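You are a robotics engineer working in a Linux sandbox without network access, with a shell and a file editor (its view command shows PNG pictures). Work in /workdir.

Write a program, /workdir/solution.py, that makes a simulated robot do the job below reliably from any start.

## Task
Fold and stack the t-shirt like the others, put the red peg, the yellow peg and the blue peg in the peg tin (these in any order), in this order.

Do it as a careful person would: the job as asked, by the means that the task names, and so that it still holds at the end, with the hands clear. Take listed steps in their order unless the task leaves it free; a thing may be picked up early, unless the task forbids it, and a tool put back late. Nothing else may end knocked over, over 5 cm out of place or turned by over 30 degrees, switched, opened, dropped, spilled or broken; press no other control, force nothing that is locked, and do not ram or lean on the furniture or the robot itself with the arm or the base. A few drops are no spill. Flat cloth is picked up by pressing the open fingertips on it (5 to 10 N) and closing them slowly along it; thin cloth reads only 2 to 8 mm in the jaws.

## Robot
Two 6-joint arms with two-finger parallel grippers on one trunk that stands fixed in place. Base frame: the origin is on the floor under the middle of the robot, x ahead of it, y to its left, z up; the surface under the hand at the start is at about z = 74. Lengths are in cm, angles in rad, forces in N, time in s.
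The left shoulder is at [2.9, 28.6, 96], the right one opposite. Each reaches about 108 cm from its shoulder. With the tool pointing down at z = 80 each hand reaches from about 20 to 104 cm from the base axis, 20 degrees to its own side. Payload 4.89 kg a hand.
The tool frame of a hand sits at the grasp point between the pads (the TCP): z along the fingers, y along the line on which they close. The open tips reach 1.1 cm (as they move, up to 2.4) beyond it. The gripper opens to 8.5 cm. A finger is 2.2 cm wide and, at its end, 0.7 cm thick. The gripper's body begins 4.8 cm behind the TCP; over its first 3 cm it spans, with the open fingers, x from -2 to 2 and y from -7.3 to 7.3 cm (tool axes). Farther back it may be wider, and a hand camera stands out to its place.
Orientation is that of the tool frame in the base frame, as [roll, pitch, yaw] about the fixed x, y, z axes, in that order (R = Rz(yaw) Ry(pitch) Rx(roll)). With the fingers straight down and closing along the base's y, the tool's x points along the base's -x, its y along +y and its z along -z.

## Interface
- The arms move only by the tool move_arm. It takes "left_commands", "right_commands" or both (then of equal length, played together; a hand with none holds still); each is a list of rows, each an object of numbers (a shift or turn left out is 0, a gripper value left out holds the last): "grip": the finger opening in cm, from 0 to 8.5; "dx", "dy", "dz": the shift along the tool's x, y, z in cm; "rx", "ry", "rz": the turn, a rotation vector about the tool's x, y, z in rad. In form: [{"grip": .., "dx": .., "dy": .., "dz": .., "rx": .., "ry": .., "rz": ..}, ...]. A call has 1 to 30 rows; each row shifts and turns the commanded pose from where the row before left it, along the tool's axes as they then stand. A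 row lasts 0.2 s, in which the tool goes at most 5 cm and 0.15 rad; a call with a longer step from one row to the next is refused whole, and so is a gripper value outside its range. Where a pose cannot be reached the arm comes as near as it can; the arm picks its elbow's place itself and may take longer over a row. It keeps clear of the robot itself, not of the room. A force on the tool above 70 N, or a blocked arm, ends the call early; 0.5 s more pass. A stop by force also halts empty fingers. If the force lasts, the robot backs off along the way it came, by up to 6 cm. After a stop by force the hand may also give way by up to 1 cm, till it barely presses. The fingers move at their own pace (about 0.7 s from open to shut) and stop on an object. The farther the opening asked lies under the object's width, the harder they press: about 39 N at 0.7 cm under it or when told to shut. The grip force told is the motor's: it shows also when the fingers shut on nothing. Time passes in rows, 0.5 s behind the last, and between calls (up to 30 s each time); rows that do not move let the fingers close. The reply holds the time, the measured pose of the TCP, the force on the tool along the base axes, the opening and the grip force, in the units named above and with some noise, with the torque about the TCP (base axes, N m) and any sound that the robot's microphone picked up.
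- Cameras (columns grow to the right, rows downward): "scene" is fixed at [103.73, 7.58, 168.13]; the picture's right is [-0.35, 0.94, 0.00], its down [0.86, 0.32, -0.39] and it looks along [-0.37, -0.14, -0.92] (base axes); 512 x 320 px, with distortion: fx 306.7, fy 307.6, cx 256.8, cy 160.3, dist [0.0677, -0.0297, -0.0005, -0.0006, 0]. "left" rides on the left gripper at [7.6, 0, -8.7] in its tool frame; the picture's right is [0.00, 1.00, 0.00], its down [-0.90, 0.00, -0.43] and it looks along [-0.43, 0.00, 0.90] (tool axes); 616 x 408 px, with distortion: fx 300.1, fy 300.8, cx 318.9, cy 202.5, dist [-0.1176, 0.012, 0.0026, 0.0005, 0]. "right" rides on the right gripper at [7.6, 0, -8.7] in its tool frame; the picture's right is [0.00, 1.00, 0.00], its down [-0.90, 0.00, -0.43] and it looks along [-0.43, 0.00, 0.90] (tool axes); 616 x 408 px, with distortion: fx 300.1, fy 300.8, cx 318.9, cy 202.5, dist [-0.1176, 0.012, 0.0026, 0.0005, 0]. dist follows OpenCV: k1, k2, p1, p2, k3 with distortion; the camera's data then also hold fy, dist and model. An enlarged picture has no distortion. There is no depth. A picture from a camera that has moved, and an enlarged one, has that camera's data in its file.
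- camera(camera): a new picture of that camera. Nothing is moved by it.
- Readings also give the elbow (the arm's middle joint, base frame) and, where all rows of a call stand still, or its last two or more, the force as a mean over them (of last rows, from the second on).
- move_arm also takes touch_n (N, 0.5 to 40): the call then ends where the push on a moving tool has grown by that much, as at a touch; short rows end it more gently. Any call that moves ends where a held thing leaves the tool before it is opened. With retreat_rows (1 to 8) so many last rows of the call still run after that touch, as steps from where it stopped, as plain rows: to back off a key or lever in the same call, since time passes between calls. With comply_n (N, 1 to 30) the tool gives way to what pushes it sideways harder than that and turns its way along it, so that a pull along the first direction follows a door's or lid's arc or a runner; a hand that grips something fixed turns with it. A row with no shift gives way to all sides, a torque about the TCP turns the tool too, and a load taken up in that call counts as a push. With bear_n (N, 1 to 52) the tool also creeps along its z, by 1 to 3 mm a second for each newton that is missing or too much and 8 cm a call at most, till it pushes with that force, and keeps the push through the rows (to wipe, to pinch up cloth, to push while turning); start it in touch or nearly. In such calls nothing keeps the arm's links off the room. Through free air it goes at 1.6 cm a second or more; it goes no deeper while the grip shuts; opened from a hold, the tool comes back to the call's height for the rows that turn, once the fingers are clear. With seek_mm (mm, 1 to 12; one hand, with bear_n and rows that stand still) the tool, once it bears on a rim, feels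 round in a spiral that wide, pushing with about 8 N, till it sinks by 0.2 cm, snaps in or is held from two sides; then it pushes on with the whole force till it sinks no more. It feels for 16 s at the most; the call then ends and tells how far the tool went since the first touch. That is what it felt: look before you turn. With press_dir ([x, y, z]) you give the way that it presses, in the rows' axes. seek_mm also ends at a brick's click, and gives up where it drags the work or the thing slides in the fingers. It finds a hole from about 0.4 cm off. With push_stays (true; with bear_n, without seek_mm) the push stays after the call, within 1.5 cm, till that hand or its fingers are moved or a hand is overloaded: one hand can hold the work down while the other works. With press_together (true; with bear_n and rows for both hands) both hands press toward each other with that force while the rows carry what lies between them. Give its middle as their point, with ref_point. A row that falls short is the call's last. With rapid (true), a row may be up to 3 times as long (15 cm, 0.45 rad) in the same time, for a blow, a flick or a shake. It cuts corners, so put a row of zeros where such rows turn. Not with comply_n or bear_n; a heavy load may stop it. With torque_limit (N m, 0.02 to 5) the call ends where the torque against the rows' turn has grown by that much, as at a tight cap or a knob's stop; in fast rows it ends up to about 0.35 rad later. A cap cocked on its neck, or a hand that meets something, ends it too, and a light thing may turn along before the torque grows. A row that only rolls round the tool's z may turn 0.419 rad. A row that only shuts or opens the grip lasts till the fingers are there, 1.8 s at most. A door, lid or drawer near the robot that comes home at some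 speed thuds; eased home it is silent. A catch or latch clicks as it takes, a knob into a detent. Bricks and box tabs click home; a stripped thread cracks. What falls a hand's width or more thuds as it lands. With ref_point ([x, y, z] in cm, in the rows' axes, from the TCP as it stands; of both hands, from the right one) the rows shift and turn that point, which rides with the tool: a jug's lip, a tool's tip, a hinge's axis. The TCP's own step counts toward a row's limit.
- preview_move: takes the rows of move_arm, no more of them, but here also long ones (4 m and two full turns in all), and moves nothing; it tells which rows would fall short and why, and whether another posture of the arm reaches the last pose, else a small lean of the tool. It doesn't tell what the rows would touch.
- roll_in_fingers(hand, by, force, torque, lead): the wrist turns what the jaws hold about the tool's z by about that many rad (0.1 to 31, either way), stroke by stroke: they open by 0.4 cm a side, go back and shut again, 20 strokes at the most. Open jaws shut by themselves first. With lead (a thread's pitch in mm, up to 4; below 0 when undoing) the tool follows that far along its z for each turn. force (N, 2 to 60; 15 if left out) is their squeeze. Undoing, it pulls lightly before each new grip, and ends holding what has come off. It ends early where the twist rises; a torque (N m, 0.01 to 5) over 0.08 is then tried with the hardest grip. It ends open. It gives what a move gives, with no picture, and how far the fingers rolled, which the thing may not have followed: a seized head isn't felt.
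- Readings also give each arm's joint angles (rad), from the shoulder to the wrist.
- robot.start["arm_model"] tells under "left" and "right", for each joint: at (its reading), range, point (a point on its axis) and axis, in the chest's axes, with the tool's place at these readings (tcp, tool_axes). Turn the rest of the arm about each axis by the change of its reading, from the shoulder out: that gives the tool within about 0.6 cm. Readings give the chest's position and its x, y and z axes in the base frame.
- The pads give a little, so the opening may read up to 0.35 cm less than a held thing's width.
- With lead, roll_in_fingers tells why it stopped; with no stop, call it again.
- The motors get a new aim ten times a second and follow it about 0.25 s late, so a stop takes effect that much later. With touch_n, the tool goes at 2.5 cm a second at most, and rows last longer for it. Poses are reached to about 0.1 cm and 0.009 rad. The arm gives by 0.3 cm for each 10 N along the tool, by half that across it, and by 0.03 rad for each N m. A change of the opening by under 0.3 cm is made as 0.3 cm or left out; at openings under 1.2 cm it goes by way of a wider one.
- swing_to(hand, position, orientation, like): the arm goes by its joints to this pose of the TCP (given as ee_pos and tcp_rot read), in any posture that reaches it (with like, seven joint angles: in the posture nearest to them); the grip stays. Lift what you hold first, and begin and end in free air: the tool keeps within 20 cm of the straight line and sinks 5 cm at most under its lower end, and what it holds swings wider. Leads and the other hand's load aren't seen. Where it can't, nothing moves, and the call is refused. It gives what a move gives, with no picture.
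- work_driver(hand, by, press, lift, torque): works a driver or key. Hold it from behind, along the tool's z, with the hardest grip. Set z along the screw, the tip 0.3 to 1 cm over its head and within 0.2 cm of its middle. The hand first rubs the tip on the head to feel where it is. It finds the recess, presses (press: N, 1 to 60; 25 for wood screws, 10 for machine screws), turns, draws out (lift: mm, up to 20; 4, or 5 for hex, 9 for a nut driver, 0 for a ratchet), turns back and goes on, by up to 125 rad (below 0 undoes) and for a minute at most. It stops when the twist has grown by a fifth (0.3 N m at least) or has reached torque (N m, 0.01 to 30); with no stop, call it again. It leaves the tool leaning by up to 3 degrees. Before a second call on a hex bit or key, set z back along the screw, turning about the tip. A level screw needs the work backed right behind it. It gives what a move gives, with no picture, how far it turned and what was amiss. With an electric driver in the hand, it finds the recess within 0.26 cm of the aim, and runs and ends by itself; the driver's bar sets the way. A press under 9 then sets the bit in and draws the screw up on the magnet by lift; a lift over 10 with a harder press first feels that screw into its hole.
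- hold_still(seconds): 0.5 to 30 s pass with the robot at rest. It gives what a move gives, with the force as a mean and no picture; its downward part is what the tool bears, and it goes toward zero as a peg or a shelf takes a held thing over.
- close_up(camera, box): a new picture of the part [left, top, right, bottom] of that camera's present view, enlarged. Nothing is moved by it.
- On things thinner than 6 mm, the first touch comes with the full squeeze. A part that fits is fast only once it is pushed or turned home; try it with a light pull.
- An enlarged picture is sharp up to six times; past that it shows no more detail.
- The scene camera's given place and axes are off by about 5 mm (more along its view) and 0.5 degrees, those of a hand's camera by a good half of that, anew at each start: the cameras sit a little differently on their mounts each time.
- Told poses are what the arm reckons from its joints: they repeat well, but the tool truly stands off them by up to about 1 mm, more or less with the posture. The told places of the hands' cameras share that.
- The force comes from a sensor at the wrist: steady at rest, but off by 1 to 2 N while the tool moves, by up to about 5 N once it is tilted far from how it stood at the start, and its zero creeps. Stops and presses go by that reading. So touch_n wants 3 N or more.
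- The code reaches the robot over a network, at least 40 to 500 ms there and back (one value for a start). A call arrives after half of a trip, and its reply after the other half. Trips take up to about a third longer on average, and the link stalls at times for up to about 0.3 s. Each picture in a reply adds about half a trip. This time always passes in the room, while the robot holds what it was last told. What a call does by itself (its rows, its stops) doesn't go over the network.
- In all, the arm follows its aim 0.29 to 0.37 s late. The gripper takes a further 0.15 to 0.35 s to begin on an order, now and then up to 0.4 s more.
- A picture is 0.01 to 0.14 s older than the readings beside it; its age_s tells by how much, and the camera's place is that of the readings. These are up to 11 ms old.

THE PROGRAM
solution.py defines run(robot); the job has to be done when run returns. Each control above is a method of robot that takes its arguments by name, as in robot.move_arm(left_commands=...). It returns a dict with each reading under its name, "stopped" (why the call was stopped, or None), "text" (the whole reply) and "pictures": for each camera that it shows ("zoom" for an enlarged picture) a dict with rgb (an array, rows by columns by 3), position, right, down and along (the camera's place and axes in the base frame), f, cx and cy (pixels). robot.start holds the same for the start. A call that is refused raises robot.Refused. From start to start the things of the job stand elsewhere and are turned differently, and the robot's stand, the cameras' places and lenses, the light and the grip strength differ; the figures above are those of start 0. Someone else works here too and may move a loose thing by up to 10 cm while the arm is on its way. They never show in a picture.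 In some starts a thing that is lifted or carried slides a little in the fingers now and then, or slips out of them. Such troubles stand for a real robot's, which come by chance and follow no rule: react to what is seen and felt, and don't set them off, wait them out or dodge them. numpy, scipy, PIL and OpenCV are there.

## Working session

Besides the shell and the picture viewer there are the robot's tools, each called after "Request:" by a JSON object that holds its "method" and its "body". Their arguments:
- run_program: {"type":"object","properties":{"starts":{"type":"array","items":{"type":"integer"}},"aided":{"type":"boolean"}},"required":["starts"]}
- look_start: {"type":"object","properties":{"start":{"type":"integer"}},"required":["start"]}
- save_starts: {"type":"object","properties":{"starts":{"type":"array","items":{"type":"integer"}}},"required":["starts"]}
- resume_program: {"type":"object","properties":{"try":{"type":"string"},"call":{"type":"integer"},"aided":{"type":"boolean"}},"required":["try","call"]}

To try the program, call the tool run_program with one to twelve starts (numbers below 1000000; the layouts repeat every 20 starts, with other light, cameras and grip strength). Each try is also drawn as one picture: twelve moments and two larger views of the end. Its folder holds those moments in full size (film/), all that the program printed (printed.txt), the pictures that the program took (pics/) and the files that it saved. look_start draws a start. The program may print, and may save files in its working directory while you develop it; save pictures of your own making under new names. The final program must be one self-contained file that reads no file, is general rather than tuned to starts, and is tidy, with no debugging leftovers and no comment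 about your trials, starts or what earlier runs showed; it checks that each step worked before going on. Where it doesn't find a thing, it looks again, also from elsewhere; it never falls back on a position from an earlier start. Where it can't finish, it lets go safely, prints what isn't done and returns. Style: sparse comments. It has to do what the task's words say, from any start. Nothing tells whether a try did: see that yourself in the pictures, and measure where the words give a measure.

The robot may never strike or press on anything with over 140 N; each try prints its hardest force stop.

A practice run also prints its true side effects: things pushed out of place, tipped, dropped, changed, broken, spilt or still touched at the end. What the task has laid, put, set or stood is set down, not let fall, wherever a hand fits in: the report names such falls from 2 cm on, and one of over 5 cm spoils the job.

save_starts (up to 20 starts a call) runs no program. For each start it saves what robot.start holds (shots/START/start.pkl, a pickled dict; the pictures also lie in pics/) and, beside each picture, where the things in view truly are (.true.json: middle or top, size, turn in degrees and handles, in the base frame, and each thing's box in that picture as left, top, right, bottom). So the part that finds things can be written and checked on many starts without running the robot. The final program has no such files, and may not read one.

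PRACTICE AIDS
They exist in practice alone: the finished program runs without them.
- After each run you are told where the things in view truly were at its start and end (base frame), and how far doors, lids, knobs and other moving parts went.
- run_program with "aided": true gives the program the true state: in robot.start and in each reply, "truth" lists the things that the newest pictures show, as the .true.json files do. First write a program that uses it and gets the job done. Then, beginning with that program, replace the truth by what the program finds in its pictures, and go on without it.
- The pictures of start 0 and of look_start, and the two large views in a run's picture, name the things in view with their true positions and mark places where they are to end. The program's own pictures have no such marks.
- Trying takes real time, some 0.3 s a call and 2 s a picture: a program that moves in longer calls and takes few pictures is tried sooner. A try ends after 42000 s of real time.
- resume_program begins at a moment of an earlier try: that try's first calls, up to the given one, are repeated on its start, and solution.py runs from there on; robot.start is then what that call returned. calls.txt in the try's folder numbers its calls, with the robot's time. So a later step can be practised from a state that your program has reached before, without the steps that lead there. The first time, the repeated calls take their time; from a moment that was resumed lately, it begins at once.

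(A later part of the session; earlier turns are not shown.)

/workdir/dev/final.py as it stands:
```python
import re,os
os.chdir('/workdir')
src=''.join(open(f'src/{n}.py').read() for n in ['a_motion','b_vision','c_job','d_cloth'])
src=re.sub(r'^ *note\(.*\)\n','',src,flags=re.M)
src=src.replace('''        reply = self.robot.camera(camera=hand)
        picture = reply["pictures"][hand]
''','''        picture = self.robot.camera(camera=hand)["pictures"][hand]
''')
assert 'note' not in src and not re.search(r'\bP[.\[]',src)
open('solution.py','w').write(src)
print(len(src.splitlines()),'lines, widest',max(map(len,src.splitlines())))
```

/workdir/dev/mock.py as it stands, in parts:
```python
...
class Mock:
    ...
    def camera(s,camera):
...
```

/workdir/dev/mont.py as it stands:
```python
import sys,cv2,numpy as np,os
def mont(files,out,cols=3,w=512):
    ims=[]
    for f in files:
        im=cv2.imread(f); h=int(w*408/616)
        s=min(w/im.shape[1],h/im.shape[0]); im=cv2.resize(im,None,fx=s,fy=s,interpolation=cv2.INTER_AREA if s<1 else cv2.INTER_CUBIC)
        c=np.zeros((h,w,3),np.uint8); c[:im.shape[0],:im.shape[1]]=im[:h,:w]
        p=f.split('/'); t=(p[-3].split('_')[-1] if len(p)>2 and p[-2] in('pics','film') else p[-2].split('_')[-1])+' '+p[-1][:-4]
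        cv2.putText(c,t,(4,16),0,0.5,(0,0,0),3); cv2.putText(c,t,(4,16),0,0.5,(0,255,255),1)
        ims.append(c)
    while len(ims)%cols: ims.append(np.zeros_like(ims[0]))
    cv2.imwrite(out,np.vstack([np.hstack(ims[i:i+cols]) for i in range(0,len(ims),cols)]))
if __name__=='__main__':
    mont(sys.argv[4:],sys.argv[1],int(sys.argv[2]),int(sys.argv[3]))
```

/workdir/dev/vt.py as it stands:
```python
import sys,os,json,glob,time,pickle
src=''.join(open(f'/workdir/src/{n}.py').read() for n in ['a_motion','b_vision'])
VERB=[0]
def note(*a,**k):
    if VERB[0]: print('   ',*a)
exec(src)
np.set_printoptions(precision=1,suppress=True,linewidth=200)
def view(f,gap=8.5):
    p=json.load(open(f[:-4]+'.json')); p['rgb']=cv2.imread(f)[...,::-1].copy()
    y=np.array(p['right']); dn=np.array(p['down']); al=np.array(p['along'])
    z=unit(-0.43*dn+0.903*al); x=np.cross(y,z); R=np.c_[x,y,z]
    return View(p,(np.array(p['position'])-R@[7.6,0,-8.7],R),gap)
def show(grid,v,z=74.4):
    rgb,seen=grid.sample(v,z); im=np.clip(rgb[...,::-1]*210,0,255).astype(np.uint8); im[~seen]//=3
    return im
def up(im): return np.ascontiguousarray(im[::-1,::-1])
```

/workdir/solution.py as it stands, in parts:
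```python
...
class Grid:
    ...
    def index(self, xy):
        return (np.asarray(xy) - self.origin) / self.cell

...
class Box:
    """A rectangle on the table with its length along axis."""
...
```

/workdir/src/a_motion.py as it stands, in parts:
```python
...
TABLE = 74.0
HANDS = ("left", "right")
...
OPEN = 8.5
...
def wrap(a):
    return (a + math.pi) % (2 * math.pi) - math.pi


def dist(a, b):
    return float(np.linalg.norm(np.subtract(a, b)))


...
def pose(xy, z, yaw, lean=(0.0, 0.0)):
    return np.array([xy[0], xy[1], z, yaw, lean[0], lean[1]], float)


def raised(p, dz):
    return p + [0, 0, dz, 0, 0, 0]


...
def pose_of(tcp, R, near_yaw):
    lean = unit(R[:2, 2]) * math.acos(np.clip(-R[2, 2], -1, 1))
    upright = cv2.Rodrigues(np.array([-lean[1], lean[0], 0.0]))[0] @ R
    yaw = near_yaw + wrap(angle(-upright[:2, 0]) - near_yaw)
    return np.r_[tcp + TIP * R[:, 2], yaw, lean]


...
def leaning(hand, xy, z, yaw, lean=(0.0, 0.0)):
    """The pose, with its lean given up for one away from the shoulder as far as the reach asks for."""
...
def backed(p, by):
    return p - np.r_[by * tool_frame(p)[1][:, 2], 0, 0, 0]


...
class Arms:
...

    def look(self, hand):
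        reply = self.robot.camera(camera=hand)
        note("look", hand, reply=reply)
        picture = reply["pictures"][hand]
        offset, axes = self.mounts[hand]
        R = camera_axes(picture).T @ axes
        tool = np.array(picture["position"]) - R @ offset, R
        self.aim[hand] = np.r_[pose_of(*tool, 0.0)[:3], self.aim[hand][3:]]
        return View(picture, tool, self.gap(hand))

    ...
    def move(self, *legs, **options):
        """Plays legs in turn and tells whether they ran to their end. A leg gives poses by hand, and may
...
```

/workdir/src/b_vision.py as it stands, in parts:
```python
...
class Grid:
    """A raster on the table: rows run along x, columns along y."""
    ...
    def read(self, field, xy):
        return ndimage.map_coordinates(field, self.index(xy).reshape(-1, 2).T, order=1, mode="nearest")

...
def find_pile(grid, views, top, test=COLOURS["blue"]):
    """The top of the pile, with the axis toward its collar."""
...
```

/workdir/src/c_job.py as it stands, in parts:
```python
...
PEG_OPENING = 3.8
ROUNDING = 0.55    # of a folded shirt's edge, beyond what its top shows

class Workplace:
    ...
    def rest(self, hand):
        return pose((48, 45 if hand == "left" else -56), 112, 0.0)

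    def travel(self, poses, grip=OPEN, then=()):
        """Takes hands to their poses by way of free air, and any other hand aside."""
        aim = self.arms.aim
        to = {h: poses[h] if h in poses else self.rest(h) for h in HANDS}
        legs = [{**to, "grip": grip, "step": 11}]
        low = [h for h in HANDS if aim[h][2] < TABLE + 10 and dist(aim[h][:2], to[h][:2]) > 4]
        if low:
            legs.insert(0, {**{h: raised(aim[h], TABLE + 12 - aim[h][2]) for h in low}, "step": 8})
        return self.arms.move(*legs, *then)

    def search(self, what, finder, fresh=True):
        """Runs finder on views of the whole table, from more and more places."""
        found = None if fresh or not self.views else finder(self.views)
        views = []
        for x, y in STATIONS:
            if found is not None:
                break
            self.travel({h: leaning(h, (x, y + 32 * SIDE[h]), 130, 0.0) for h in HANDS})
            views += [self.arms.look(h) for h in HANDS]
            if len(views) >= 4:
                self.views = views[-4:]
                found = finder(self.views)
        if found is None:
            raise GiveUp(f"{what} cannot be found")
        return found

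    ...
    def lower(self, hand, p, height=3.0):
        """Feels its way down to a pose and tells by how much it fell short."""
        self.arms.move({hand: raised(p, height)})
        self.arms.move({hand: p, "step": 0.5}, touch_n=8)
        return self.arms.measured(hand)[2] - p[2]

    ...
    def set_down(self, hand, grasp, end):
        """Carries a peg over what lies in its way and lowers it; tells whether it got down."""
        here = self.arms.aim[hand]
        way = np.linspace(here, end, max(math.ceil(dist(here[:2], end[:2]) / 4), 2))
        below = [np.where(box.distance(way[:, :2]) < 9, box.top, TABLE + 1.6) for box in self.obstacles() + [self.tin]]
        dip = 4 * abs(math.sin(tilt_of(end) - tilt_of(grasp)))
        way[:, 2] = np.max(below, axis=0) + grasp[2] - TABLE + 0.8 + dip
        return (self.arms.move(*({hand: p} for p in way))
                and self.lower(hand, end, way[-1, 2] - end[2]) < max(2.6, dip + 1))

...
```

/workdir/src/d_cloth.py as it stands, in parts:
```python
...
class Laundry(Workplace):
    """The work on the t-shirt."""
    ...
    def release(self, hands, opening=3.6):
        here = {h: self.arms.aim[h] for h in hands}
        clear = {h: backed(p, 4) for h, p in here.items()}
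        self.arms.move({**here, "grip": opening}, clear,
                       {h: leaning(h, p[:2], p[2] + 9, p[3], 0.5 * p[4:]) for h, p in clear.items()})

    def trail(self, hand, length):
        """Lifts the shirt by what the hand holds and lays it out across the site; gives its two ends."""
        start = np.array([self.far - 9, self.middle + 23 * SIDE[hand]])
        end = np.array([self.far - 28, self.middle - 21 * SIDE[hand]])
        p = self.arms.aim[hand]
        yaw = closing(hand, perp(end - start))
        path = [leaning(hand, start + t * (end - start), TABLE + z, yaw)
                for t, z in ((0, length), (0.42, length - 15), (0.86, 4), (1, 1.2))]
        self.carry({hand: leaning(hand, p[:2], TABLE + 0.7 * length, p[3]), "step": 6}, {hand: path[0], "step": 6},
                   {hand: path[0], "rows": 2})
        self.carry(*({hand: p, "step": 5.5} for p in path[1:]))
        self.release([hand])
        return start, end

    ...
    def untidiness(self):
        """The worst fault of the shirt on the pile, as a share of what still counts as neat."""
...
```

View /workdir/runs/018_start308/film.png

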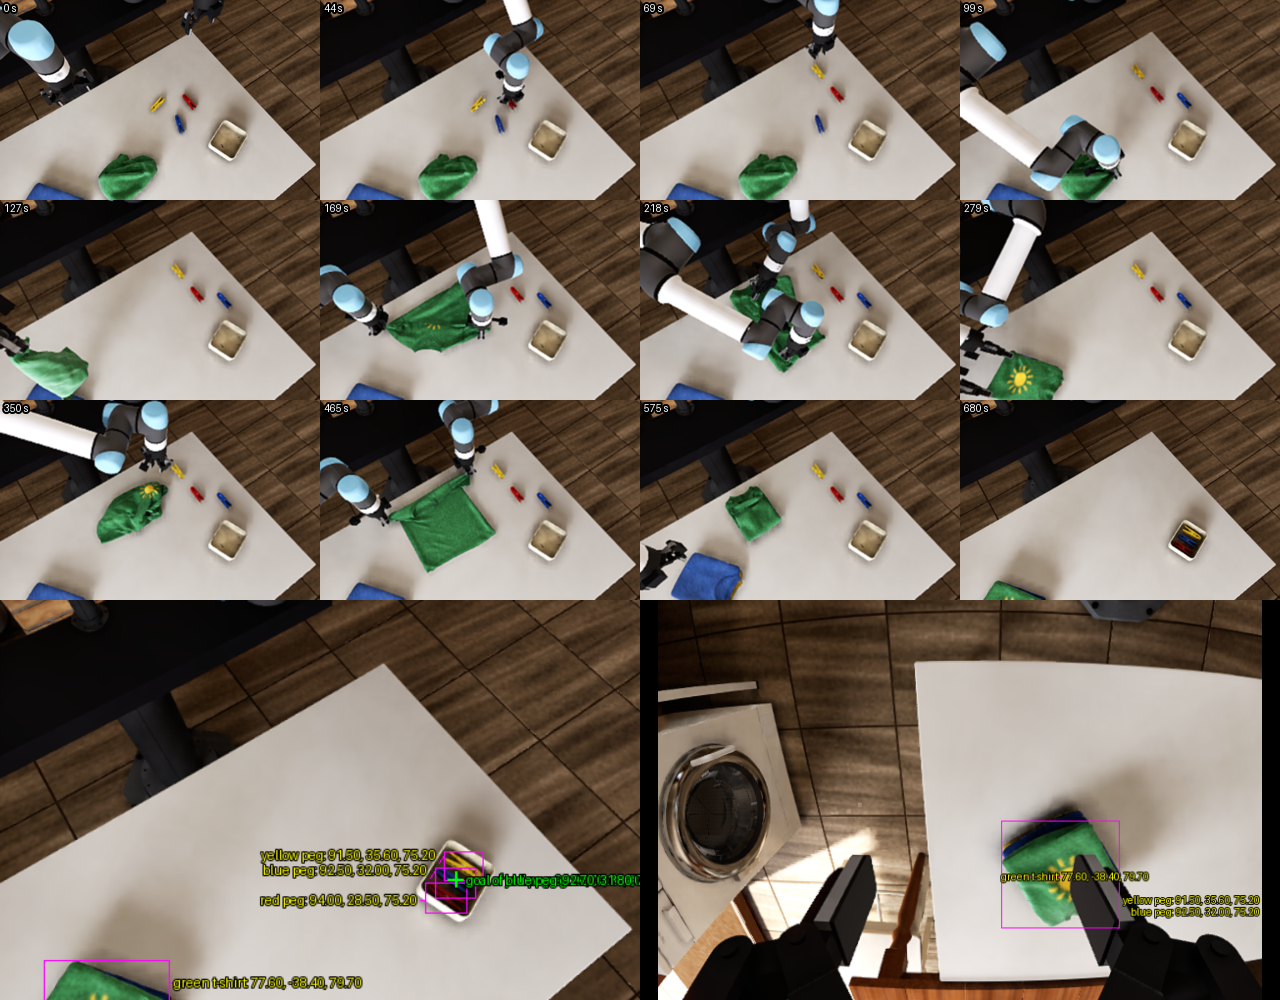

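```bash
cd /workdir; P=runs/018_start308/pics; python3 dev/mont.py v/a.png 3 616 $P/140_right.png $P/148_right.png $P/156_right.png $P/293_right.png $P/301_right.png $P/308_right.png; cat dev/fin.py; cat dev/mock.py | head -70
```

```text
# fin.py RUN out.png : the hand view of each finished stack, rectified, with the measures
import sys,re
exec(open('/workdir/dev/vt.py').read())
exec(open('/workdir/src/c_job.py').read()); 
ims=[]
for d in sorted(glob.glob(f'/workdir/runs/{sys.argv[1]}_start*')):
    pile=None; rows=[]; lays=0
    for f in sorted(glob.glob(d+'/pics/*_right.png'))[1:]:
        p=json.load(open(f[:-4]+'.json'))
        if not 100<p['position'][2]<122: continue
        v=view(f); tcp,R=v.tool; t=(74-tcp[2])/R[2,2]; at=(tcp+t*R[:,2])[:2]
        if abs(t-34.4)<.5:
            q=find_pile(Grid(at,25.6,.2),[v],77.2)
            if q: pile=q
        elif abs(t-36.4)<.5 and pile is not None: rows.append((f,v,at,pile))
    first=[r for i,r in enumerate(rows) if i==0 or r[3] is not rows[i-1][3]]
    for f,v,at,pile in first+rows[-1:]:
        c=Cloth.find(Grid(at,28,.2),[v],79.0)
        if c is None: continue
        box=c.box(pile.axis); size=np.array([22.9,18.9]); ref=pile if (f,v,at,pile) in first else None
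        txt='%.1fx%.1f b%.1f'%(box.length,box.width,c.bulge(box))
        if ref:
            l=pile.local(c.points); e=np.r_[l.max(0)-size/2,-l.min(0)-size/2]
            print(d.split('/')[-1],f[-13:-10],txt,'edges top/left/foot/right',e,'turn %.0f'%math.degrees(wrap(angle(box.axis)-angle(pile.axis))),'print',box.local(c.print.mean(0)),'fill %.2f'%(len(c.points)/25/box.length/box.width))
        if ref and len(sys.argv)>3 or not ref and len(sys.argv)==3 or len(rows)==1:
            u=np.arange(16,-16,-.08); P=box.at(*np.meshgrid(u,u,indexing='ij')); rgb,_=v.sample(np.dstack([P,np.full(P.shape[:2],79.5)]))
            im=np.clip(np.clip(rgb[...,::-1],0,None)**.8*270,0,255).astype(np.uint8); im=np.ascontiguousarray(im)
            cv2.putText(im,d.split('start')[1]+' '+txt,(4,16),0,.55,(0,0,255),2); ims.append(im)
while len(ims)%4: ims.append(ims[0]*0)
cv2.imwrite(sys.argv[2],np.vstack([np.hstack(ims[i:i+4]) for i in range(0,len(ims),4)]))
import sys,pickle,json,copy,os,math,numpy as np,cv2
sys.path.insert(0,'/workdir/dev')
from kin import ik,fk,IDX
from scipy.spatial.transform import Rotation as Rot
X0=[38,39.5,38.5,49.5,39,43.5,39,39.5,39.5,39.5,34.5,40,49,39,38.5,44.5,39.5,39.5,49.5,44.5]
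YL=[34,49,50,43,45,40.5,45,55.5,55.5,35,28.5,34,35,48,34.5,35,54.5,35,44.5,39]
PILE={0:(70,-59),1:(85.7,-49),2:(84.6,-39),3:(95.5,-50),6:(66.5,-40.5),9:(76,-65),10:(73,-61),11:(66,-54),12:(81.5,-62),13:(74,-48),14:(74,-53),16:(74,-30)}
PILE.update({5:(86,-48),8:(77.5,-38.2),18:(93,-51)}); PA={0:6,1:-20,2:27,3:14,5:28,6:-9,8:35,9:3,10:6,11:6,13:-10,14:-18,16:4,18:-24}
H=np.array([(0,0),(0,15),(22.8,15),(21.2,18),(29.2,24.1),(36.7,13.9),(40,6),(41,5.2),(39.3,2.5),(39,0)]); SH=np.vstack([H,H[::-1]*[1,-1]])
def R2(a): return np.array([[math.cos(a),-math.sin(a)],[math.sin(a),math.cos(a)]])
def rect(l,w): return np.array([[l,w],[l,-w],[-l,-w],[-l,w]])/2
class Refused(Exception): pass
def segd(a,b,c,d):
    t=np.linspace(0,1,12)[:,None]; return np.linalg.norm((a+(b-a)*t)[:,None]-(c+(d-c)*t)[None],axis=2).min()
class Mock:
    Refused=Refused
    def __init__(s,n):
        s.k=n; s.start=pickle.load(open(f'/workdir/shots/{n}/start.pkl','rb'))
        T={t['name']:t for t in json.load(open(f'/workdir/shots/{n}/pics/000_scene.true.json'))['things']}
        s.obj={c:[np.array(T[c+' peg']['centre'][:2]),math.radians(T[c+' peg']['yaw'])] for c in('red','yellow','blue')}
        s.obj['tin']=[np.array(T['tin']['top'][:2]),math.radians(T['tin']['yaw'])]
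        c=np.array(T['green t-shirt']['centre'][:2]); s.cloth=np.array([[1.4,12.8],[-10.7,1.8],[-5,-8.5],[8.8,-4.8],[7,6]])+c; s.sun=None; s.cz=76
        s.pile=np.array(PILE.get(n,(c[0],c[1]-28))); s.pa=math.radians(PA.get(n,0)); s.stage=0; s.redo=False; s.held={}; s.awake=0
        s.p={h:np.array(s.start[h+'_ee_pos']) for h in('left','right')}
        s.R={h:Rot.from_euler('xyz',s.start[h+'_tcp_rot']).as_matrix() for h in s.p}
        s.q={h:ik(h,s.p[h],s.R[h])[0] for h in s.p}; s.g={h:8.5 for h in s.p}; s.t=0; s.n=0
    def rep(s):
        s.n+=1
        d={'clock':s.t,'stopped':None,'text':''}
        for h in s.p:
            d[h+'_ee_pos']=list(s.p[h]); d[h+'_tcp_rot']=list(Rot.from_matrix(s.R[h]).as_euler('xyz')); d[h+'_finger_gap']=s.g[h]; d[h+'_ft_force']=[0,0,0]
        return d
    def tip(s,h): return (s.p[h]+2.4*s.R[h][:,2])[:2]
    def yaw(s,h): return math.atan2(s.R[h][1,1],s.R[h][0,1])
    def grip(s,h,g):
        if g>0:
            s.g[h]=g
            if s.held.pop(h,(0,))[0]=='cloth' and not s.held: s.next(h)
            return
        s.g[h]=0
        for k,(c,a) in sorted(s.obj.items(),key=lambda o:np.linalg.norm(o[1][0]-s.tip(h))):
            if np.linalg.norm(c-s.tip(h))<(7 if k=='tin' else 1.2): s.held[h]=(k,R2(-s.yaw(h))@(c-s.tip(h)),a-s.yaw(h)); s.g[h]=2.0 if k!='tin' else .1; return
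        if cv2.pointPolygonTest(s.cloth.astype(np.float32),tuple(map(float,s.tip(h))),True)>-.5: s.held[h]=('cloth',); s.g[h]=.55
        else: print('missed',h,s.tip(h))
    def next(s,h):
        s.redo=s.redo or s.stage==11; s.flipped=getattr(s,'flipped',False) or s.stage==5; s.stage={5:2,11:0}.get(s.stage,s.stage+1); s.cz=74.4; L,Rr=s.tip('left'),s.tip('right'); m=(L+Rr)/2; s.sun=None
        def put(P,o,a): return np.array(P)@R2(a).T+o
        if s.stage==0: s.cloth=np.array([[1.4,12.8],[-10.7,1.8],[-5,-8.5],[8.8,-4.8],[7,6]])+s.tip(h)
        elif s.stage<3: s.cloth=put([[2,0],[-10,5],[-28,8],[-45,0],[-30,-7],[-10,-4]],s.tip(h),2.0 if h=='right' else -2.0); s.awake=s.awake or s.t-10
        elif s.stage==3: s.cloth=put([[-1,24],[-1,-24],[14,-14],[28,2],[25,10],[16,11]],m,0)
        elif s.stage==4: s.cloth=put([[-1,23],[-1,-23],[7,-19],[6,-15],[28,-15],[28,15],[6,15],[7,19]],m,0)
        elif s.stage==5 and (s.k%2==0 or s.flipped): s.stage=7; s.o=m+[2,0]; s.cloth=put(SH,s.o,math.pi)
        elif s.stage==5: s.cloth=put(SH,m+[2,0],math.pi); s.sun=m+[-26,0]
        elif s.stage==6: s.cloth=put(np.c_[np.minimum(SH[:,0],27),SH[:,1]],m+[0,-2],math.pi/2)
        elif s.stage==7: s.o=m+[2,0]; s.cloth=put(SH,s.o,math.pi)
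        elif s.stage==8: s.cloth=put(np.c_[SH[:,0],np.minimum(SH[:,1],9)],s.o,math.pi)
        elif s.stage==9: s.cloth=put(np.c_[SH[:,0],SH[:,1].clip(-9,9)],s.o,math.pi)
        elif s.stage==10: s.cloth=put(np.c_[SH[:,0].clip(19.3,99),SH[:,1].clip(-9,9)],s.o,math.pi)
        else: s.cloth=rect(21.8,18 if s.k%3 or s.redo else 22)@R2(s.pa).T+s.pile; s.cz=79.5; s.awake=s.t-s.awake; s.sun=s.pile
    def move_arm(s,**k):
        m=3 if k.get('rapid') else 1; assert not(m==3 and 'bear_n' in k)
        rows={h:k.get(h+'_commands') for h in s.p if k.get(h+'_commands')}; n=len(next(iter(rows.values()))); assert n<=30 and all(len(r)==n for r in rows.values())
        worst={h:(0,0) for h in rows}; near=99; t0=s.tip('right')
        for i in range(n):
            for h in rows:
                r=rows[h][i]
                d=np.array([r.get(a,0) for a in('dx','dy','dz')]); w=np.array([r.get(a,0) for a in('rx','ry','rz')])
                assert np.linalg.norm(d)<=5*m and np.linalg.norm(w)<=.15*m,(d,w)
                s.p[h]=s.p[h]+s.R[h]@d; s.R[h]=s.R[h]@Rot.from_rotvec(w).as_matrix()
                q,e=ik(h,s.p[h],s.R[h],s.q[h]); worst[h]=np.maximum(worst[h],(e,np.abs(q-s.q[h]).max())); s.q[h]=q
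```

View /workdir/v/a.png

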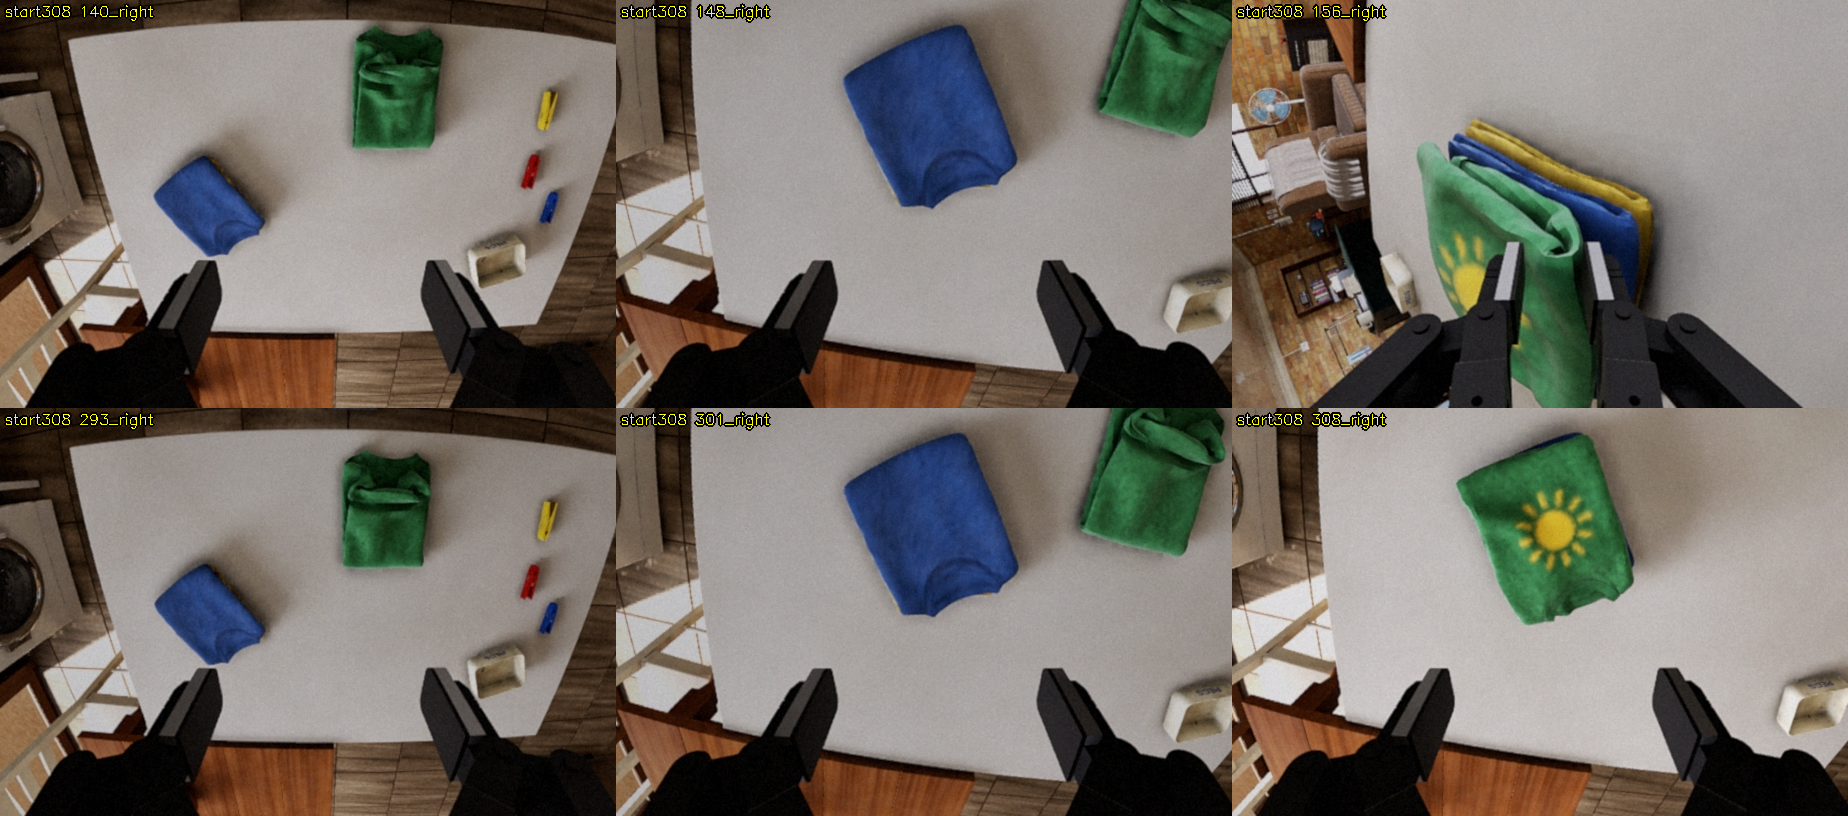

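```bash
cd /workdir; cat > dev/t308.py <<'E'
exec(open('/workdir/dev/vt.py').read())
np.set_printoptions(precision=2)
P='/workdir/runs/018_start308/pics/'
for n in ['148_right','156_right','158_left','159_right','161_left','162_right','308_right']:
    v=view(P+n+'.png'); print(n,pose_of(*v.tool,0.0))
v=view(P+'148_right.png'); p=find_pile(Grid((65,-28),25,.2),[v],77.2); print(p.centre,p.axis)
E
python3 dev/t308.py; P=runs/018_start308; python3 dev/mont.py v/a.png 3 616 $P/film/07_279s.png $P/pics/158_left.png $P/pics/159_right.png $P/pics/161_left.png $P/pics/162_right.png $P/pics/165_right.png; grep -h -o "STOP .*" runs/*/log.txt 2>/dev/null | sed -E 's/row [0-9]+/row N/; s/\((left|right) hand\)//' | cut -c1-110 | sort | uniq -c | sort -rn | head -20
```

```text
148_right [ 70.61 -28.11 105.95   0.21   0.    -0.  ]
156_right [ 67.36 -39.92  81.65   2.2    0.65   0.47]
158_left [ 57.26 -29.77  85.97  -0.94   0.64   0.47]
159_right [ 67.35 -39.93  83.81   2.2    0.65   0.47]
161_left [ 57.26 -29.77  85.97  -0.94   0.64   0.47]
162_right [ 67.35 -39.93  83.8    2.2    0.65   0.47]
308_right [ 70.98 -28.25 107.69   0.21  -0.    -0.01]
[ 70.95 -28.5 ] [0.81 0.58]
     64 STOP stopped in row N : the force on the tool changed by as much as was asked; the 
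     49 STOP stopped in row N : the force on the tool changed by as much as was asked; the
     31 STOP stopped in row N : the force on the tool changed by as much as was asked; the c
      8 STOP stopped in row N : the held thing left the tool; the commanded pose is now the 
      7 STOP stopped in row N : the held thing left the tool; the commanded pose is now the
      1 STOP stopped in row N : the force on the tool passed its limit at 78 N (the reading
      1 STOP stopped in row N : the force on the tool passed its limit at 70 N (the reading
```

View /workdir/v/a.png

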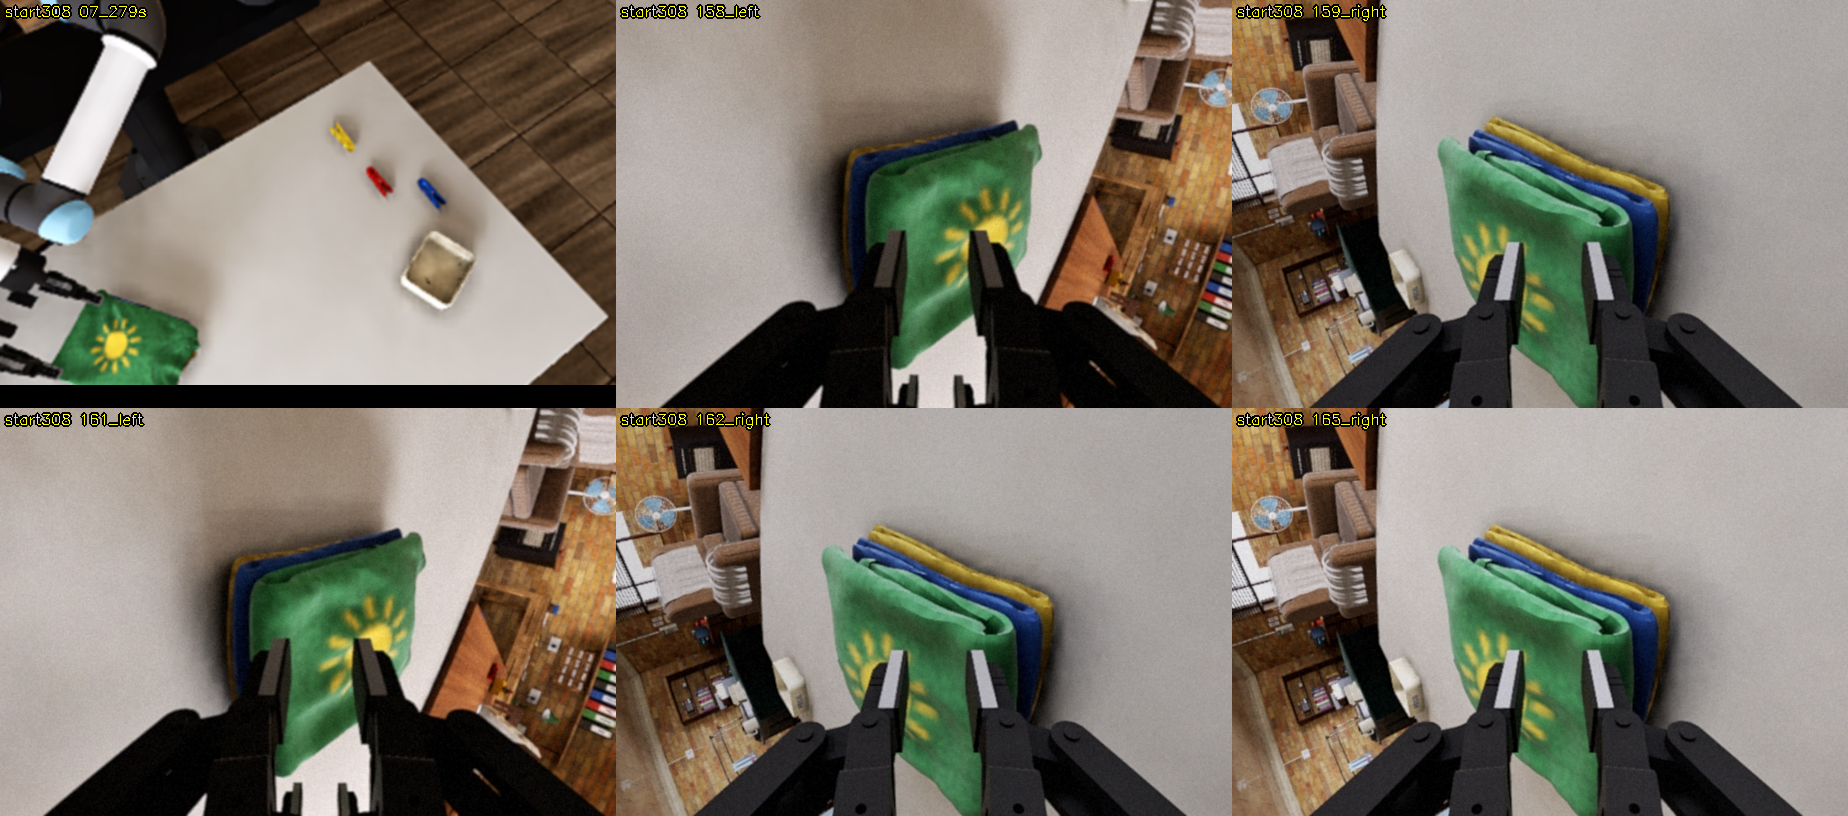

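```bash
cd /workdir; cp -r src src_018; grep -n "travel(" src/*.py | grep -v "^src/[a-z_]*.py:[0-9]*: *self.travel\|def travel"; python3 - <<'E'
import re
p='src/a_motion.py'; s=open(p).read()
s=s.replace('''    def look(self, hand):
''','''    def missed(self, poses):
        """Whether a hand has ended well off its pose."""
        return any(dist(self.aim[h][:3], poses[h][:3]) > 4 for h in HANDS if h in poses)

    def look(self, hand):
''')
open(p,'w').write(s)
p='src/c_job.py'; s=open(p).read()
old=s[s.index('    def travel(self'):s.index('    def search(self')]
new='''    def travel(self, poses, grip=OPEN, then=()):
        """Takes hands to their poses by way of free air, and any other hand aside."""
        aim = self.arms.aim
        to = {h: poses[h] if h in poses else self.rest(h) for h in HANDS}
        for retry in (True, False):
            legs = [{**to, "grip": grip, "step": 11}, *then]
            low = [h for h in HANDS if aim[h][2] < TABLE + 10 and dist(aim[h][:2], to[h][:2]) > 4]
            if low:
                legs.insert(0, {**{h: raised(aim[h], TABLE + 12 - aim[h][2]) for h in low}, "step": 8})
            self.arms.move(*legs)
            if not (retry and self.arms.missed({**to, **legs[-1]})):
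                return
            self.withdraw()

    def withdraw(self):
        """Takes the hands aside one after the other, for when the arms hinder each other."""
        for h in 2 * HANDS:
            if self.arms.missed({h: self.rest(h)}):
                clear = backed(self.arms.aim[h], 4)
                self.arms.move({h: clear}, {h: raised(clear, np.clip(TABLE + 14 - clear[2], 0, 10))},
                               {h: self.rest(h), "step": 9})

'''
s=s.replace(old,new)
s=s.replace('''ROUNDING = 0.55 ''','''PEG_CLEARANCE = 2.5    # a peg may slide down in the fingers
ROUNDING = 0.55 ''').replace("ROUNDING = 0.55    # of","ROUNDING = 0.55        # of")
s=s.replace('''grasp[2] - TABLE + 0.8 + dip''','''grasp[2] - TABLE + PEG_CLEARANCE + dip''')
s=s.replace('''box.top, TABLE + 1.6) for box in''','''box.top, TABLE + 0.8) for box in''')
open(p,'w').write(s)
p='src/d_cloth.py'; s=open(p).read()
old=s[s.index("        self.arms.move({**here, \"grip\": opening}, clear,"):s.index('    def trail(self')]
new='''        up = {h: leaning(h, p[:2], p[2] + 9, p[3], 0.5 * p[4:]) for h, p in clear.items()}
        self.arms.move({**here, "grip": opening}, clear, up)
        if len(up) == 2 and self.arms.missed(up):
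            self.withdraw()

'''
s=s.replace(old,new)
open(p,'w').write(s)
E
diff -r src_018 src; python3 dev/final.py; cp solution.py dev/solution_new.py; cat >> solution.py <<'E'


class _Resumed:
    def __init__(self, robot):
        self._r = robot
        pics = {h: robot.camera(camera=h)["pictures"][h] for h in HANDS}
        self.start = {**robot.start, "pictures": pics}

    def move_arm(self, **k):
        r = self._r.move_arm(**k)
        print("MOVE", [a for a in k], len(k.get("left_commands") or k.get("right_commands")), r["clock"], "stopped:", r["stopped"])
        print("    ", [l[:420] for l in r["text"].splitlines() if not l.startswith(("left_", "right_", "chest", "clock", "truth"))][:4])
        print("    ", r["left_ee_pos"], r["right_ee_pos"], r["left_finger_gap"], r["right_finger_gap"], r["left_ft_force"], r["right_ft_force"])
        return r

    def __getattr__(self, n):
        return getattr(self._r, n)


def run(robot):
    job = Laundry(_Resumed(robot))
    job.pile = Box((70.95, -28.5), (0.81, 0.58), 21.8, 17.8, 77.9)
    job.size = np.array([22.9, 18.9])
    job.arms.aim["right"][3] = wrap(job.arms.aim["right"][3])
    print({h: p.round(2) for h, p in job.arms.aim.items()})
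    job.release(HANDS, 2.6)
    print("untidiness", job.untidiness())
E
```

```text
src/d_cloth.py:396:    job.travel({})
diff -r src_018/a_motion.py src/a_motion.py
158a159,162
>     def missed(self, poses):
>         """Whether a hand has ended well off its pose."""
>         return any(dist(self.aim[h][:3], poses[h][:3]) > 4 for h in HANDS if h in poses)
> 
diff -r src_018/c_job.py src/c_job.py
7c7,8
< ROUNDING = 0.55    # of a folded shirt's edge, beyond what its top shows
---
> PEG_CLEARANCE = 2.5    # a peg may slide down in the fingers
> ROUNDING = 0.55        # of a folded shirt's edge, beyond what its top shows
29,33c30,46
<         legs = [{**to, "grip": grip, "step": 11}]
<         low = [h for h in HANDS if aim[h][2] < TABLE + 10 and dist(aim[h][:2], to[h][:2]) > 4]
<         if low:
<             legs.insert(0, {**{h: raised(aim[h], TABLE + 12 - aim[h][2]) for h in low}, "step": 8})
<         return self.arms.move(*legs, *then)
---
>         for retry in (True, False):
>             legs = [{**to, "grip": grip, "step": 11}, *then]
>             low = [h for h in HANDS if aim[h][2] < TABLE + 10 and dist(aim[h][:2], to[h][:2]) > 4]
>             if low:
>                 legs.insert(0, {**{h: raised(aim[h], TABLE + 12 - aim[h][2]) for h in low}, "step": 8})
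>             self.arms.move(*legs)
>             if not (retry and self.arms.missed({**to, **legs[-1]})):
>                 return
>             self.withdraw()
> 
>     def withdraw(self):
>         """Takes the hands aside one after the other, for when the arms hinder each other."""
>         for h in 2 * HANDS:
>             if self.arms.missed({h: self.rest(h)}):
>                 clear = backed(self.arms.aim[h], 4)
>                 self.arms.move({h: clear}, {h: raised(clear, np.clip(TABLE + 14 - clear[2], 0, 10))},
>                                {h: self.rest(h), "step": 9})
320c333
<         below = [np.where(box.distance(way[:, :2]) < 9, box.top, TABLE + 1.6) for box in self.obstacles() + [self.tin]]
---
>         below = [np.where(box.distance(way[:, :2]) < 9, box.top, TABLE + 0.8) for box in self.obstacles() + [self.tin]]
322c335
<         way[:, 2] = np.max(below, axis=0) + grasp[2] - TABLE + 0.8 + dip
---
>         way[:, 2] = np.max(below, axis=0) + grasp[2] - TABLE + PEG_CLEARANCE + dip
diff -r src_018/d_cloth.py src/d_cloth.py
71,72c71,74
<         self.arms.move({**here, "grip": opening}, clear,
<                        {h: leaning(h, p[:2], p[2] + 9, p[3], 0.5 * p[4:]) for h, p in clear.items()})
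---
>         up = {h: leaning(h, p[:2], p[2] + 9, p[3], 0.5 * p[4:]) for h, p in clear.items()}
>         self.arms.move({**here, "grip": opening}, clear, up)
>         if len(up) == 2 and self.arms.missed(up):
>             self.withdraw()
1369 lines, widest 120
```

Request:
{"method": "resume_program", "body": {"try": "018_start308", "call": 124}}

```text
start 308: the program ran to its end; ended at 291 s after 7 calls; force stops 0; side effects: wl pile was pushed out of place; picture: runs/020_start308/film.png
truly, at the start (base frame, cm): green t-shirt middle [82.3, -10.5, 77.0], its own corners (two of the hem, then the upper outer ends) [[78.9, -9.1, 74.1], [80.2, -3.4, 74.2], [78.1, -7.0, 76.3], [85.7, -10.7, 74.1]], the middle of its top edge [86.1, -4.3, 74.3], 21% lying open; red peg middle [69.8, 29.8, 74.8], turned 1.0 degrees; tin top [92.7, 31.8, 74.4], turned -70.0 degrees; yellow peg middle [63.0, 17.6, 74.8], turned 104.0 degrees; blue peg middle [75.6, 20.2, 74.8], turned -18.0 degrees
truly, at the end (base frame, cm): green t-shirt middle [70.4, -28.7, 79.8], its own corners (two of the hem, then the upper outer ends) [[72.9, -22.6, 80.2], [77.8, -29.8, 80.4], [77.2, -26.0, 78.9], [73.5, -21.7, 79.8]], the middle of its top edge [80.0, -21.6, 78.5], 27% lying open; red peg middle [68.8, 34.9, 74.8], turned 0.0 degrees; tin top [92.7, 31.8, 74.4], turned -70.0 degrees; yellow peg middle [54.9, 35.0, 74.8], turned -180.0 degrees; blue peg middle [78.0, 43.0, 74.8], turned 0.0 degrees; folded blue t-shirt middle [70.8, -28.5, 77.1], turned -56.0 degrees; folded yellow t-shirt middle [72.0, -28.9, 75.0], turned -59.0 degrees
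{'left': array([ 59.67, -28.24,  79.92,  -0.94,   0.64,   0.47]), 'right': array([ 67.71, -39.66,  80.18,   2.2 ,   0.65,   0.46])}
MOVE ['left_commands', 'right_commands'] 6 282.0 stopped: None
     ['right hand out of reach, approached as far as the arm can: row 2 (row 2: the arm would meet the other arm; short by 3.5 cm and 0.0 rad)', "left joints allow a turn about the tool's z of: [3.142, -2.967]", "right joints allow a turn about the tool's z of: [5.585, -0.524]"]
     [56.03, -30.86, 84.41] [66.0, -40.79, 82.16] 2.61 2.55 [-1.5, 0.8, 0.1] [1.3, 0.2, 0.9]
MOVE ['left_commands', 'rapid'] 12 285.7 stopped: None
     ["left joints allow a turn about the tool's z of: [2.618, -3.316]"]
     [48.02, 44.93, 114.57] [66.01, -40.77, 82.18] 2.61 2.55 [-0.1, -0.5, -0.5] [1.1, 0.7, 0.4]
MOVE ['right_commands', 'rapid'] 12 289.0 stopped: None
     ["right joints allow a turn about the tool's z of: [3.665, -2.269]"]
     [48.02, 44.94, 114.6] [47.99, -56.16, 114.32] 2.61 2.55 [0.2, -0.5, -0.1] [-0.1, 0.2, 0.3]
MOVE ['left_commands', 'right_commands', 'rapid'] 5 291.1 stopped: None
     ["left joints allow a turn about the tool's z of: [2.618, -3.316]", "right joints allow a turn about the tool's z of: [3.142, -2.793]"]
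     [48.0, 44.95, 114.61] [70.87, -28.57, 110.44] 8.52 8.52 [0.0, 0.0, -0.5] [0.1, 0.0, 0.1]
untidiness 0.3376514476133991
```

```bash
cd /workdir; cp dev/solution_018.py solution.py; python3 - <<'E'
p='src/c_job.py'; s=open(p).read()
old='''        return (self.arms.move(*({hand: p} for p in way))
                and self.lower(hand, end, way[-1, 2] - end[2]) < max(2.6, dip + 1))'''
new='''        return (self.arms.move(*({hand: p} for p in way))
                and self.lower(hand, end, way[-1, 2] - end[2] - PEG_CLEARANCE + 1.0) < max(2.6, dip + 1))'''
assert old in s
open(p,'w').write(s.replace(old,new))
E
python3 dev/final.py; diff dev/solution_018.py solution.py; sed -n 70,140p dev/mock.py; nproc
```

```text
1369 lines, widest 120
158a159,162
>     def missed(self, poses):
>         """Whether a hand has ended well off its pose."""
>         return any(dist(self.aim[h][:3], poses[h][:3]) > 4 for h in HANDS if h in poses)
> 
576c580,581
< ROUNDING = 0.55    # of a folded shirt's edge, beyond what its top shows
---
> PEG_CLEARANCE = 2.5    # a peg may slide down in the fingers
> ROUNDING = 0.55        # of a folded shirt's edge, beyond what its top shows
598,602c603,619
<         legs = [{**to, "grip": grip, "step": 11}]
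<         low = [h for h in HANDS if aim[h][2] < TABLE + 10 and dist(aim[h][:2], to[h][:2]) > 4]
<         if low:
<             legs.insert(0, {**{h: raised(aim[h], TABLE + 12 - aim[h][2]) for h in low}, "step": 8})
<         return self.arms.move(*legs, *then)
---
>         for retry in (True, False):
>             legs = [{**to, "grip": grip, "step": 11}, *then]
>             low = [h for h in HANDS if aim[h][2] < TABLE + 10 and dist(aim[h][:2], to[h][:2]) > 4]
>             if low:
>                 legs.insert(0, {**{h: raised(aim[h], TABLE + 12 - aim[h][2]) for h in low}, "step": 8})
>             self.arms.move(*legs)
>             if not (retry and self.arms.missed({**to, **legs[-1]})):
>                 return
>             self.withdraw()
> 
>     def withdraw(self):
>         """Takes the hands aside one after the other, for when the arms hinder each other."""
>         for h in 2 * HANDS:
>             if self.arms.missed({h: self.rest(h)}):
>                 clear = backed(self.arms.aim[h], 4)
>                 self.arms.move({h: clear}, {h: raised(clear, np.clip(TABLE + 14 - clear[2], 0, 10))},
>                                {h: self.rest(h), "step": 9})
882c899
<         below = [np.where(box.distance(way[:, :2]) < 9, box.top, TABLE + 1.6) for box in self.obstacles() + [self.tin]]
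---
>         below = [np.where(box.distance(way[:, :2]) < 9, box.top, TABLE + 0.8) for box in self.obstacles() + [self.tin]]
884c901
<         way[:, 2] = np.max(below, axis=0) + grasp[2] - TABLE + 0.8 + dip
---
>         way[:, 2] = np.max(below, axis=0) + grasp[2] - TABLE + PEG_CLEARANCE + dip
886c903
<                 and self.lower(hand, end, way[-1, 2] - end[2]) < max(2.6, dip + 1))
---
>                 and self.lower(hand, end, way[-1, 2] - end[2] - PEG_CLEARANCE + 1.0) < max(2.6, dip + 1))
1039,1040c1056,1059
<         self.arms.move({**here, "grip": opening}, clear,
<                        {h: leaning(h, p[:2], p[2] + 9, p[3], 0.5 * p[4:]) for h, p in clear.items()})
---
>         up = {h: leaning(h, p[:2], p[2] + 9, p[3], 0.5 * p[4:]) for h, p in clear.items()}
>         self.arms.move({**here, "grip": opening}, clear, up)
>         if len(up) == 2 and self.arms.missed(up):
>             self.withdraw()
                q,e=ik(h,s.p[h],s.R[h],s.q[h]); worst[h]=np.maximum(worst[h],(e,np.abs(q-s.q[h]).max())); s.q[h]=q
                o=s.held.get(h)
                if s.stage==11 and h=='right' and s.p[h][2]<76.5 and s.g[h]>8:
                    l=R2(-s.pa)@(s.tip(h)-s.pile); d=np.array([12.3,10.3])-np.abs(l)
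                    if d.min()>0: j=np.argmin(d); v=R2(s.pa)[:,j]*-np.sign(l[j])*d[j]; s.pile=s.pile+v; s.cloth=s.cloth+v; s.sun=s.pile
                if o and o[0]!='cloth': s.obj[o[0]]=[s.tip(h)+R2(s.yaw(h))@o[1],o[2]+s.yaw(h)]
            for h in rows:
                if 'grip' in rows[h][i]: s.grip(h,rows[h][i]['grip'])
            A,B=[np.vstack([fk(h,s.q[h])[3][2:],s.p[h]-8*s.R[h][:,2]]) for h in s.p]
            near=min(near,min(segd(A[a],A[a+1],B[b],B[b+1]) for a in range(4) for b in range(4)))
        for h in rows:
            if worst[h][0]>.2 or worst[h][1]>.6 or abs(np.sin(s.q[h][4]))<.3 or s.q[h][2]>2.5: print('call',s.n+1,'stage',s.stage,h,'err %.1f dq %.2f'%tuple(worst[h]),s.p[h],np.round(s.q[h],2))
        if near<13.5: print('call',s.n+1,'stage',s.stage,'arms %.0f apart'%near)
        s.t+=.2*n+.9
        if k.get('bear_n')==9: s.pile=s.pile+s.tip('right')-t0
        d=s.rep()
        if k.get('touch_n')==4 and s.g['right']==0: s.p['right'][2]=80.6; d=s.rep(); d['stopped']='touch'
        return d
    def close_up(s,camera,box): s.rep(); return {}
    def hold_still(s,seconds): return s.rep()
    def camera(s,camera):
        s.t+=.3; s.rep(); d={}; p=dict(s.start['pictures'][camera])
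        if camera!='scene':
            R=s.R[camera]; p['position']=s.p[camera]+R@[7.6,0,-8.7]; p['right']=R@[0,1,0]; p['down']=R@[-.903,0,-.43]; p['along']=R@[-.43,0,.903]; p['dist']=[0]*5
            im=np.full_like(p['rgb'],(70,50,30))
            def poly(P,z,col):
                q=(np.c_[P,np.full(len(P),z)]-p['position'])@np.array([p['right'],p['down'],p['along']]).T
                q[:,2]=np.maximum(q[:,2],3); cv2.fillPoly(im,[np.round(16*(q[:,:2]/q[:,2:]*p['f']+[p['cx'],p['cy']])).astype(np.int32)],col,cv2.LINE_AA,4)
            for i in range(8):
                for j in range(12): poly(rect(10.2,10.2)+[X0[s.k]+5+10*i,YL[s.k]-5-10*j],74,(205,200,195))
            poly(np.array([[-10.7,8.7],[8.5,8.7],[10.7,4],[10.7,-4],[8.5,-8.7],[-10.7,-8.7]])@R2(s.pa).T+s.pile,78,(40,70,160))
            for c in np.random.RandomState(0).uniform(-7,7,(40,2)): poly(rect(.6,.6)+.8*c+s.pile,78.2,(25,45,110))
            c,a=s.obj['tin']; poly(rect(13,11)@R2(a).T+c,78.5,(215,210,200)); poly(rect(12.2,10.2)@R2(a).T+c,78.5,(150,138,110))
            for k,col in(('red',(170,20,20)),('yellow',(210,175,30)),('blue',(20,60,170))): poly(rect(8,2.1)@R2(s.obj[k][1]).T+s.obj[k][0],75,col)
            poly(s.cloth,s.cz,(40,120,55))
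            if s.sun is not None: poly(rect(4.5,4.5)+s.sun,s.cz,(220,200,50))
            p['rgb']=im
        d['pictures']={camera:p}; return d
if __name__=='__main__':
    os.makedirs('/tmp/mock',exist_ok=True); os.chdir('/tmp/mock'); sys.path.insert(0,'/workdir'); import solution
    for n in sys.argv[1:]:
        open('log.txt','w'); m=Mock(int(n)); m.P=getattr(solution,'P',{}); P0=dict(m.P); p0=m.pile; getattr(solution,'_VARIANTS',{}).clear(); solution.run(m); m.P.clear(); m.P.update(P0); print('start',n,'t %.0f cloth %.0f stage %d'%(m.t,m.awake,m.stage),'pile',m.pile-p0,*[l.strip()[:34] for l in open('log.txt') if l.startswith(('park','dock'))])
2
```

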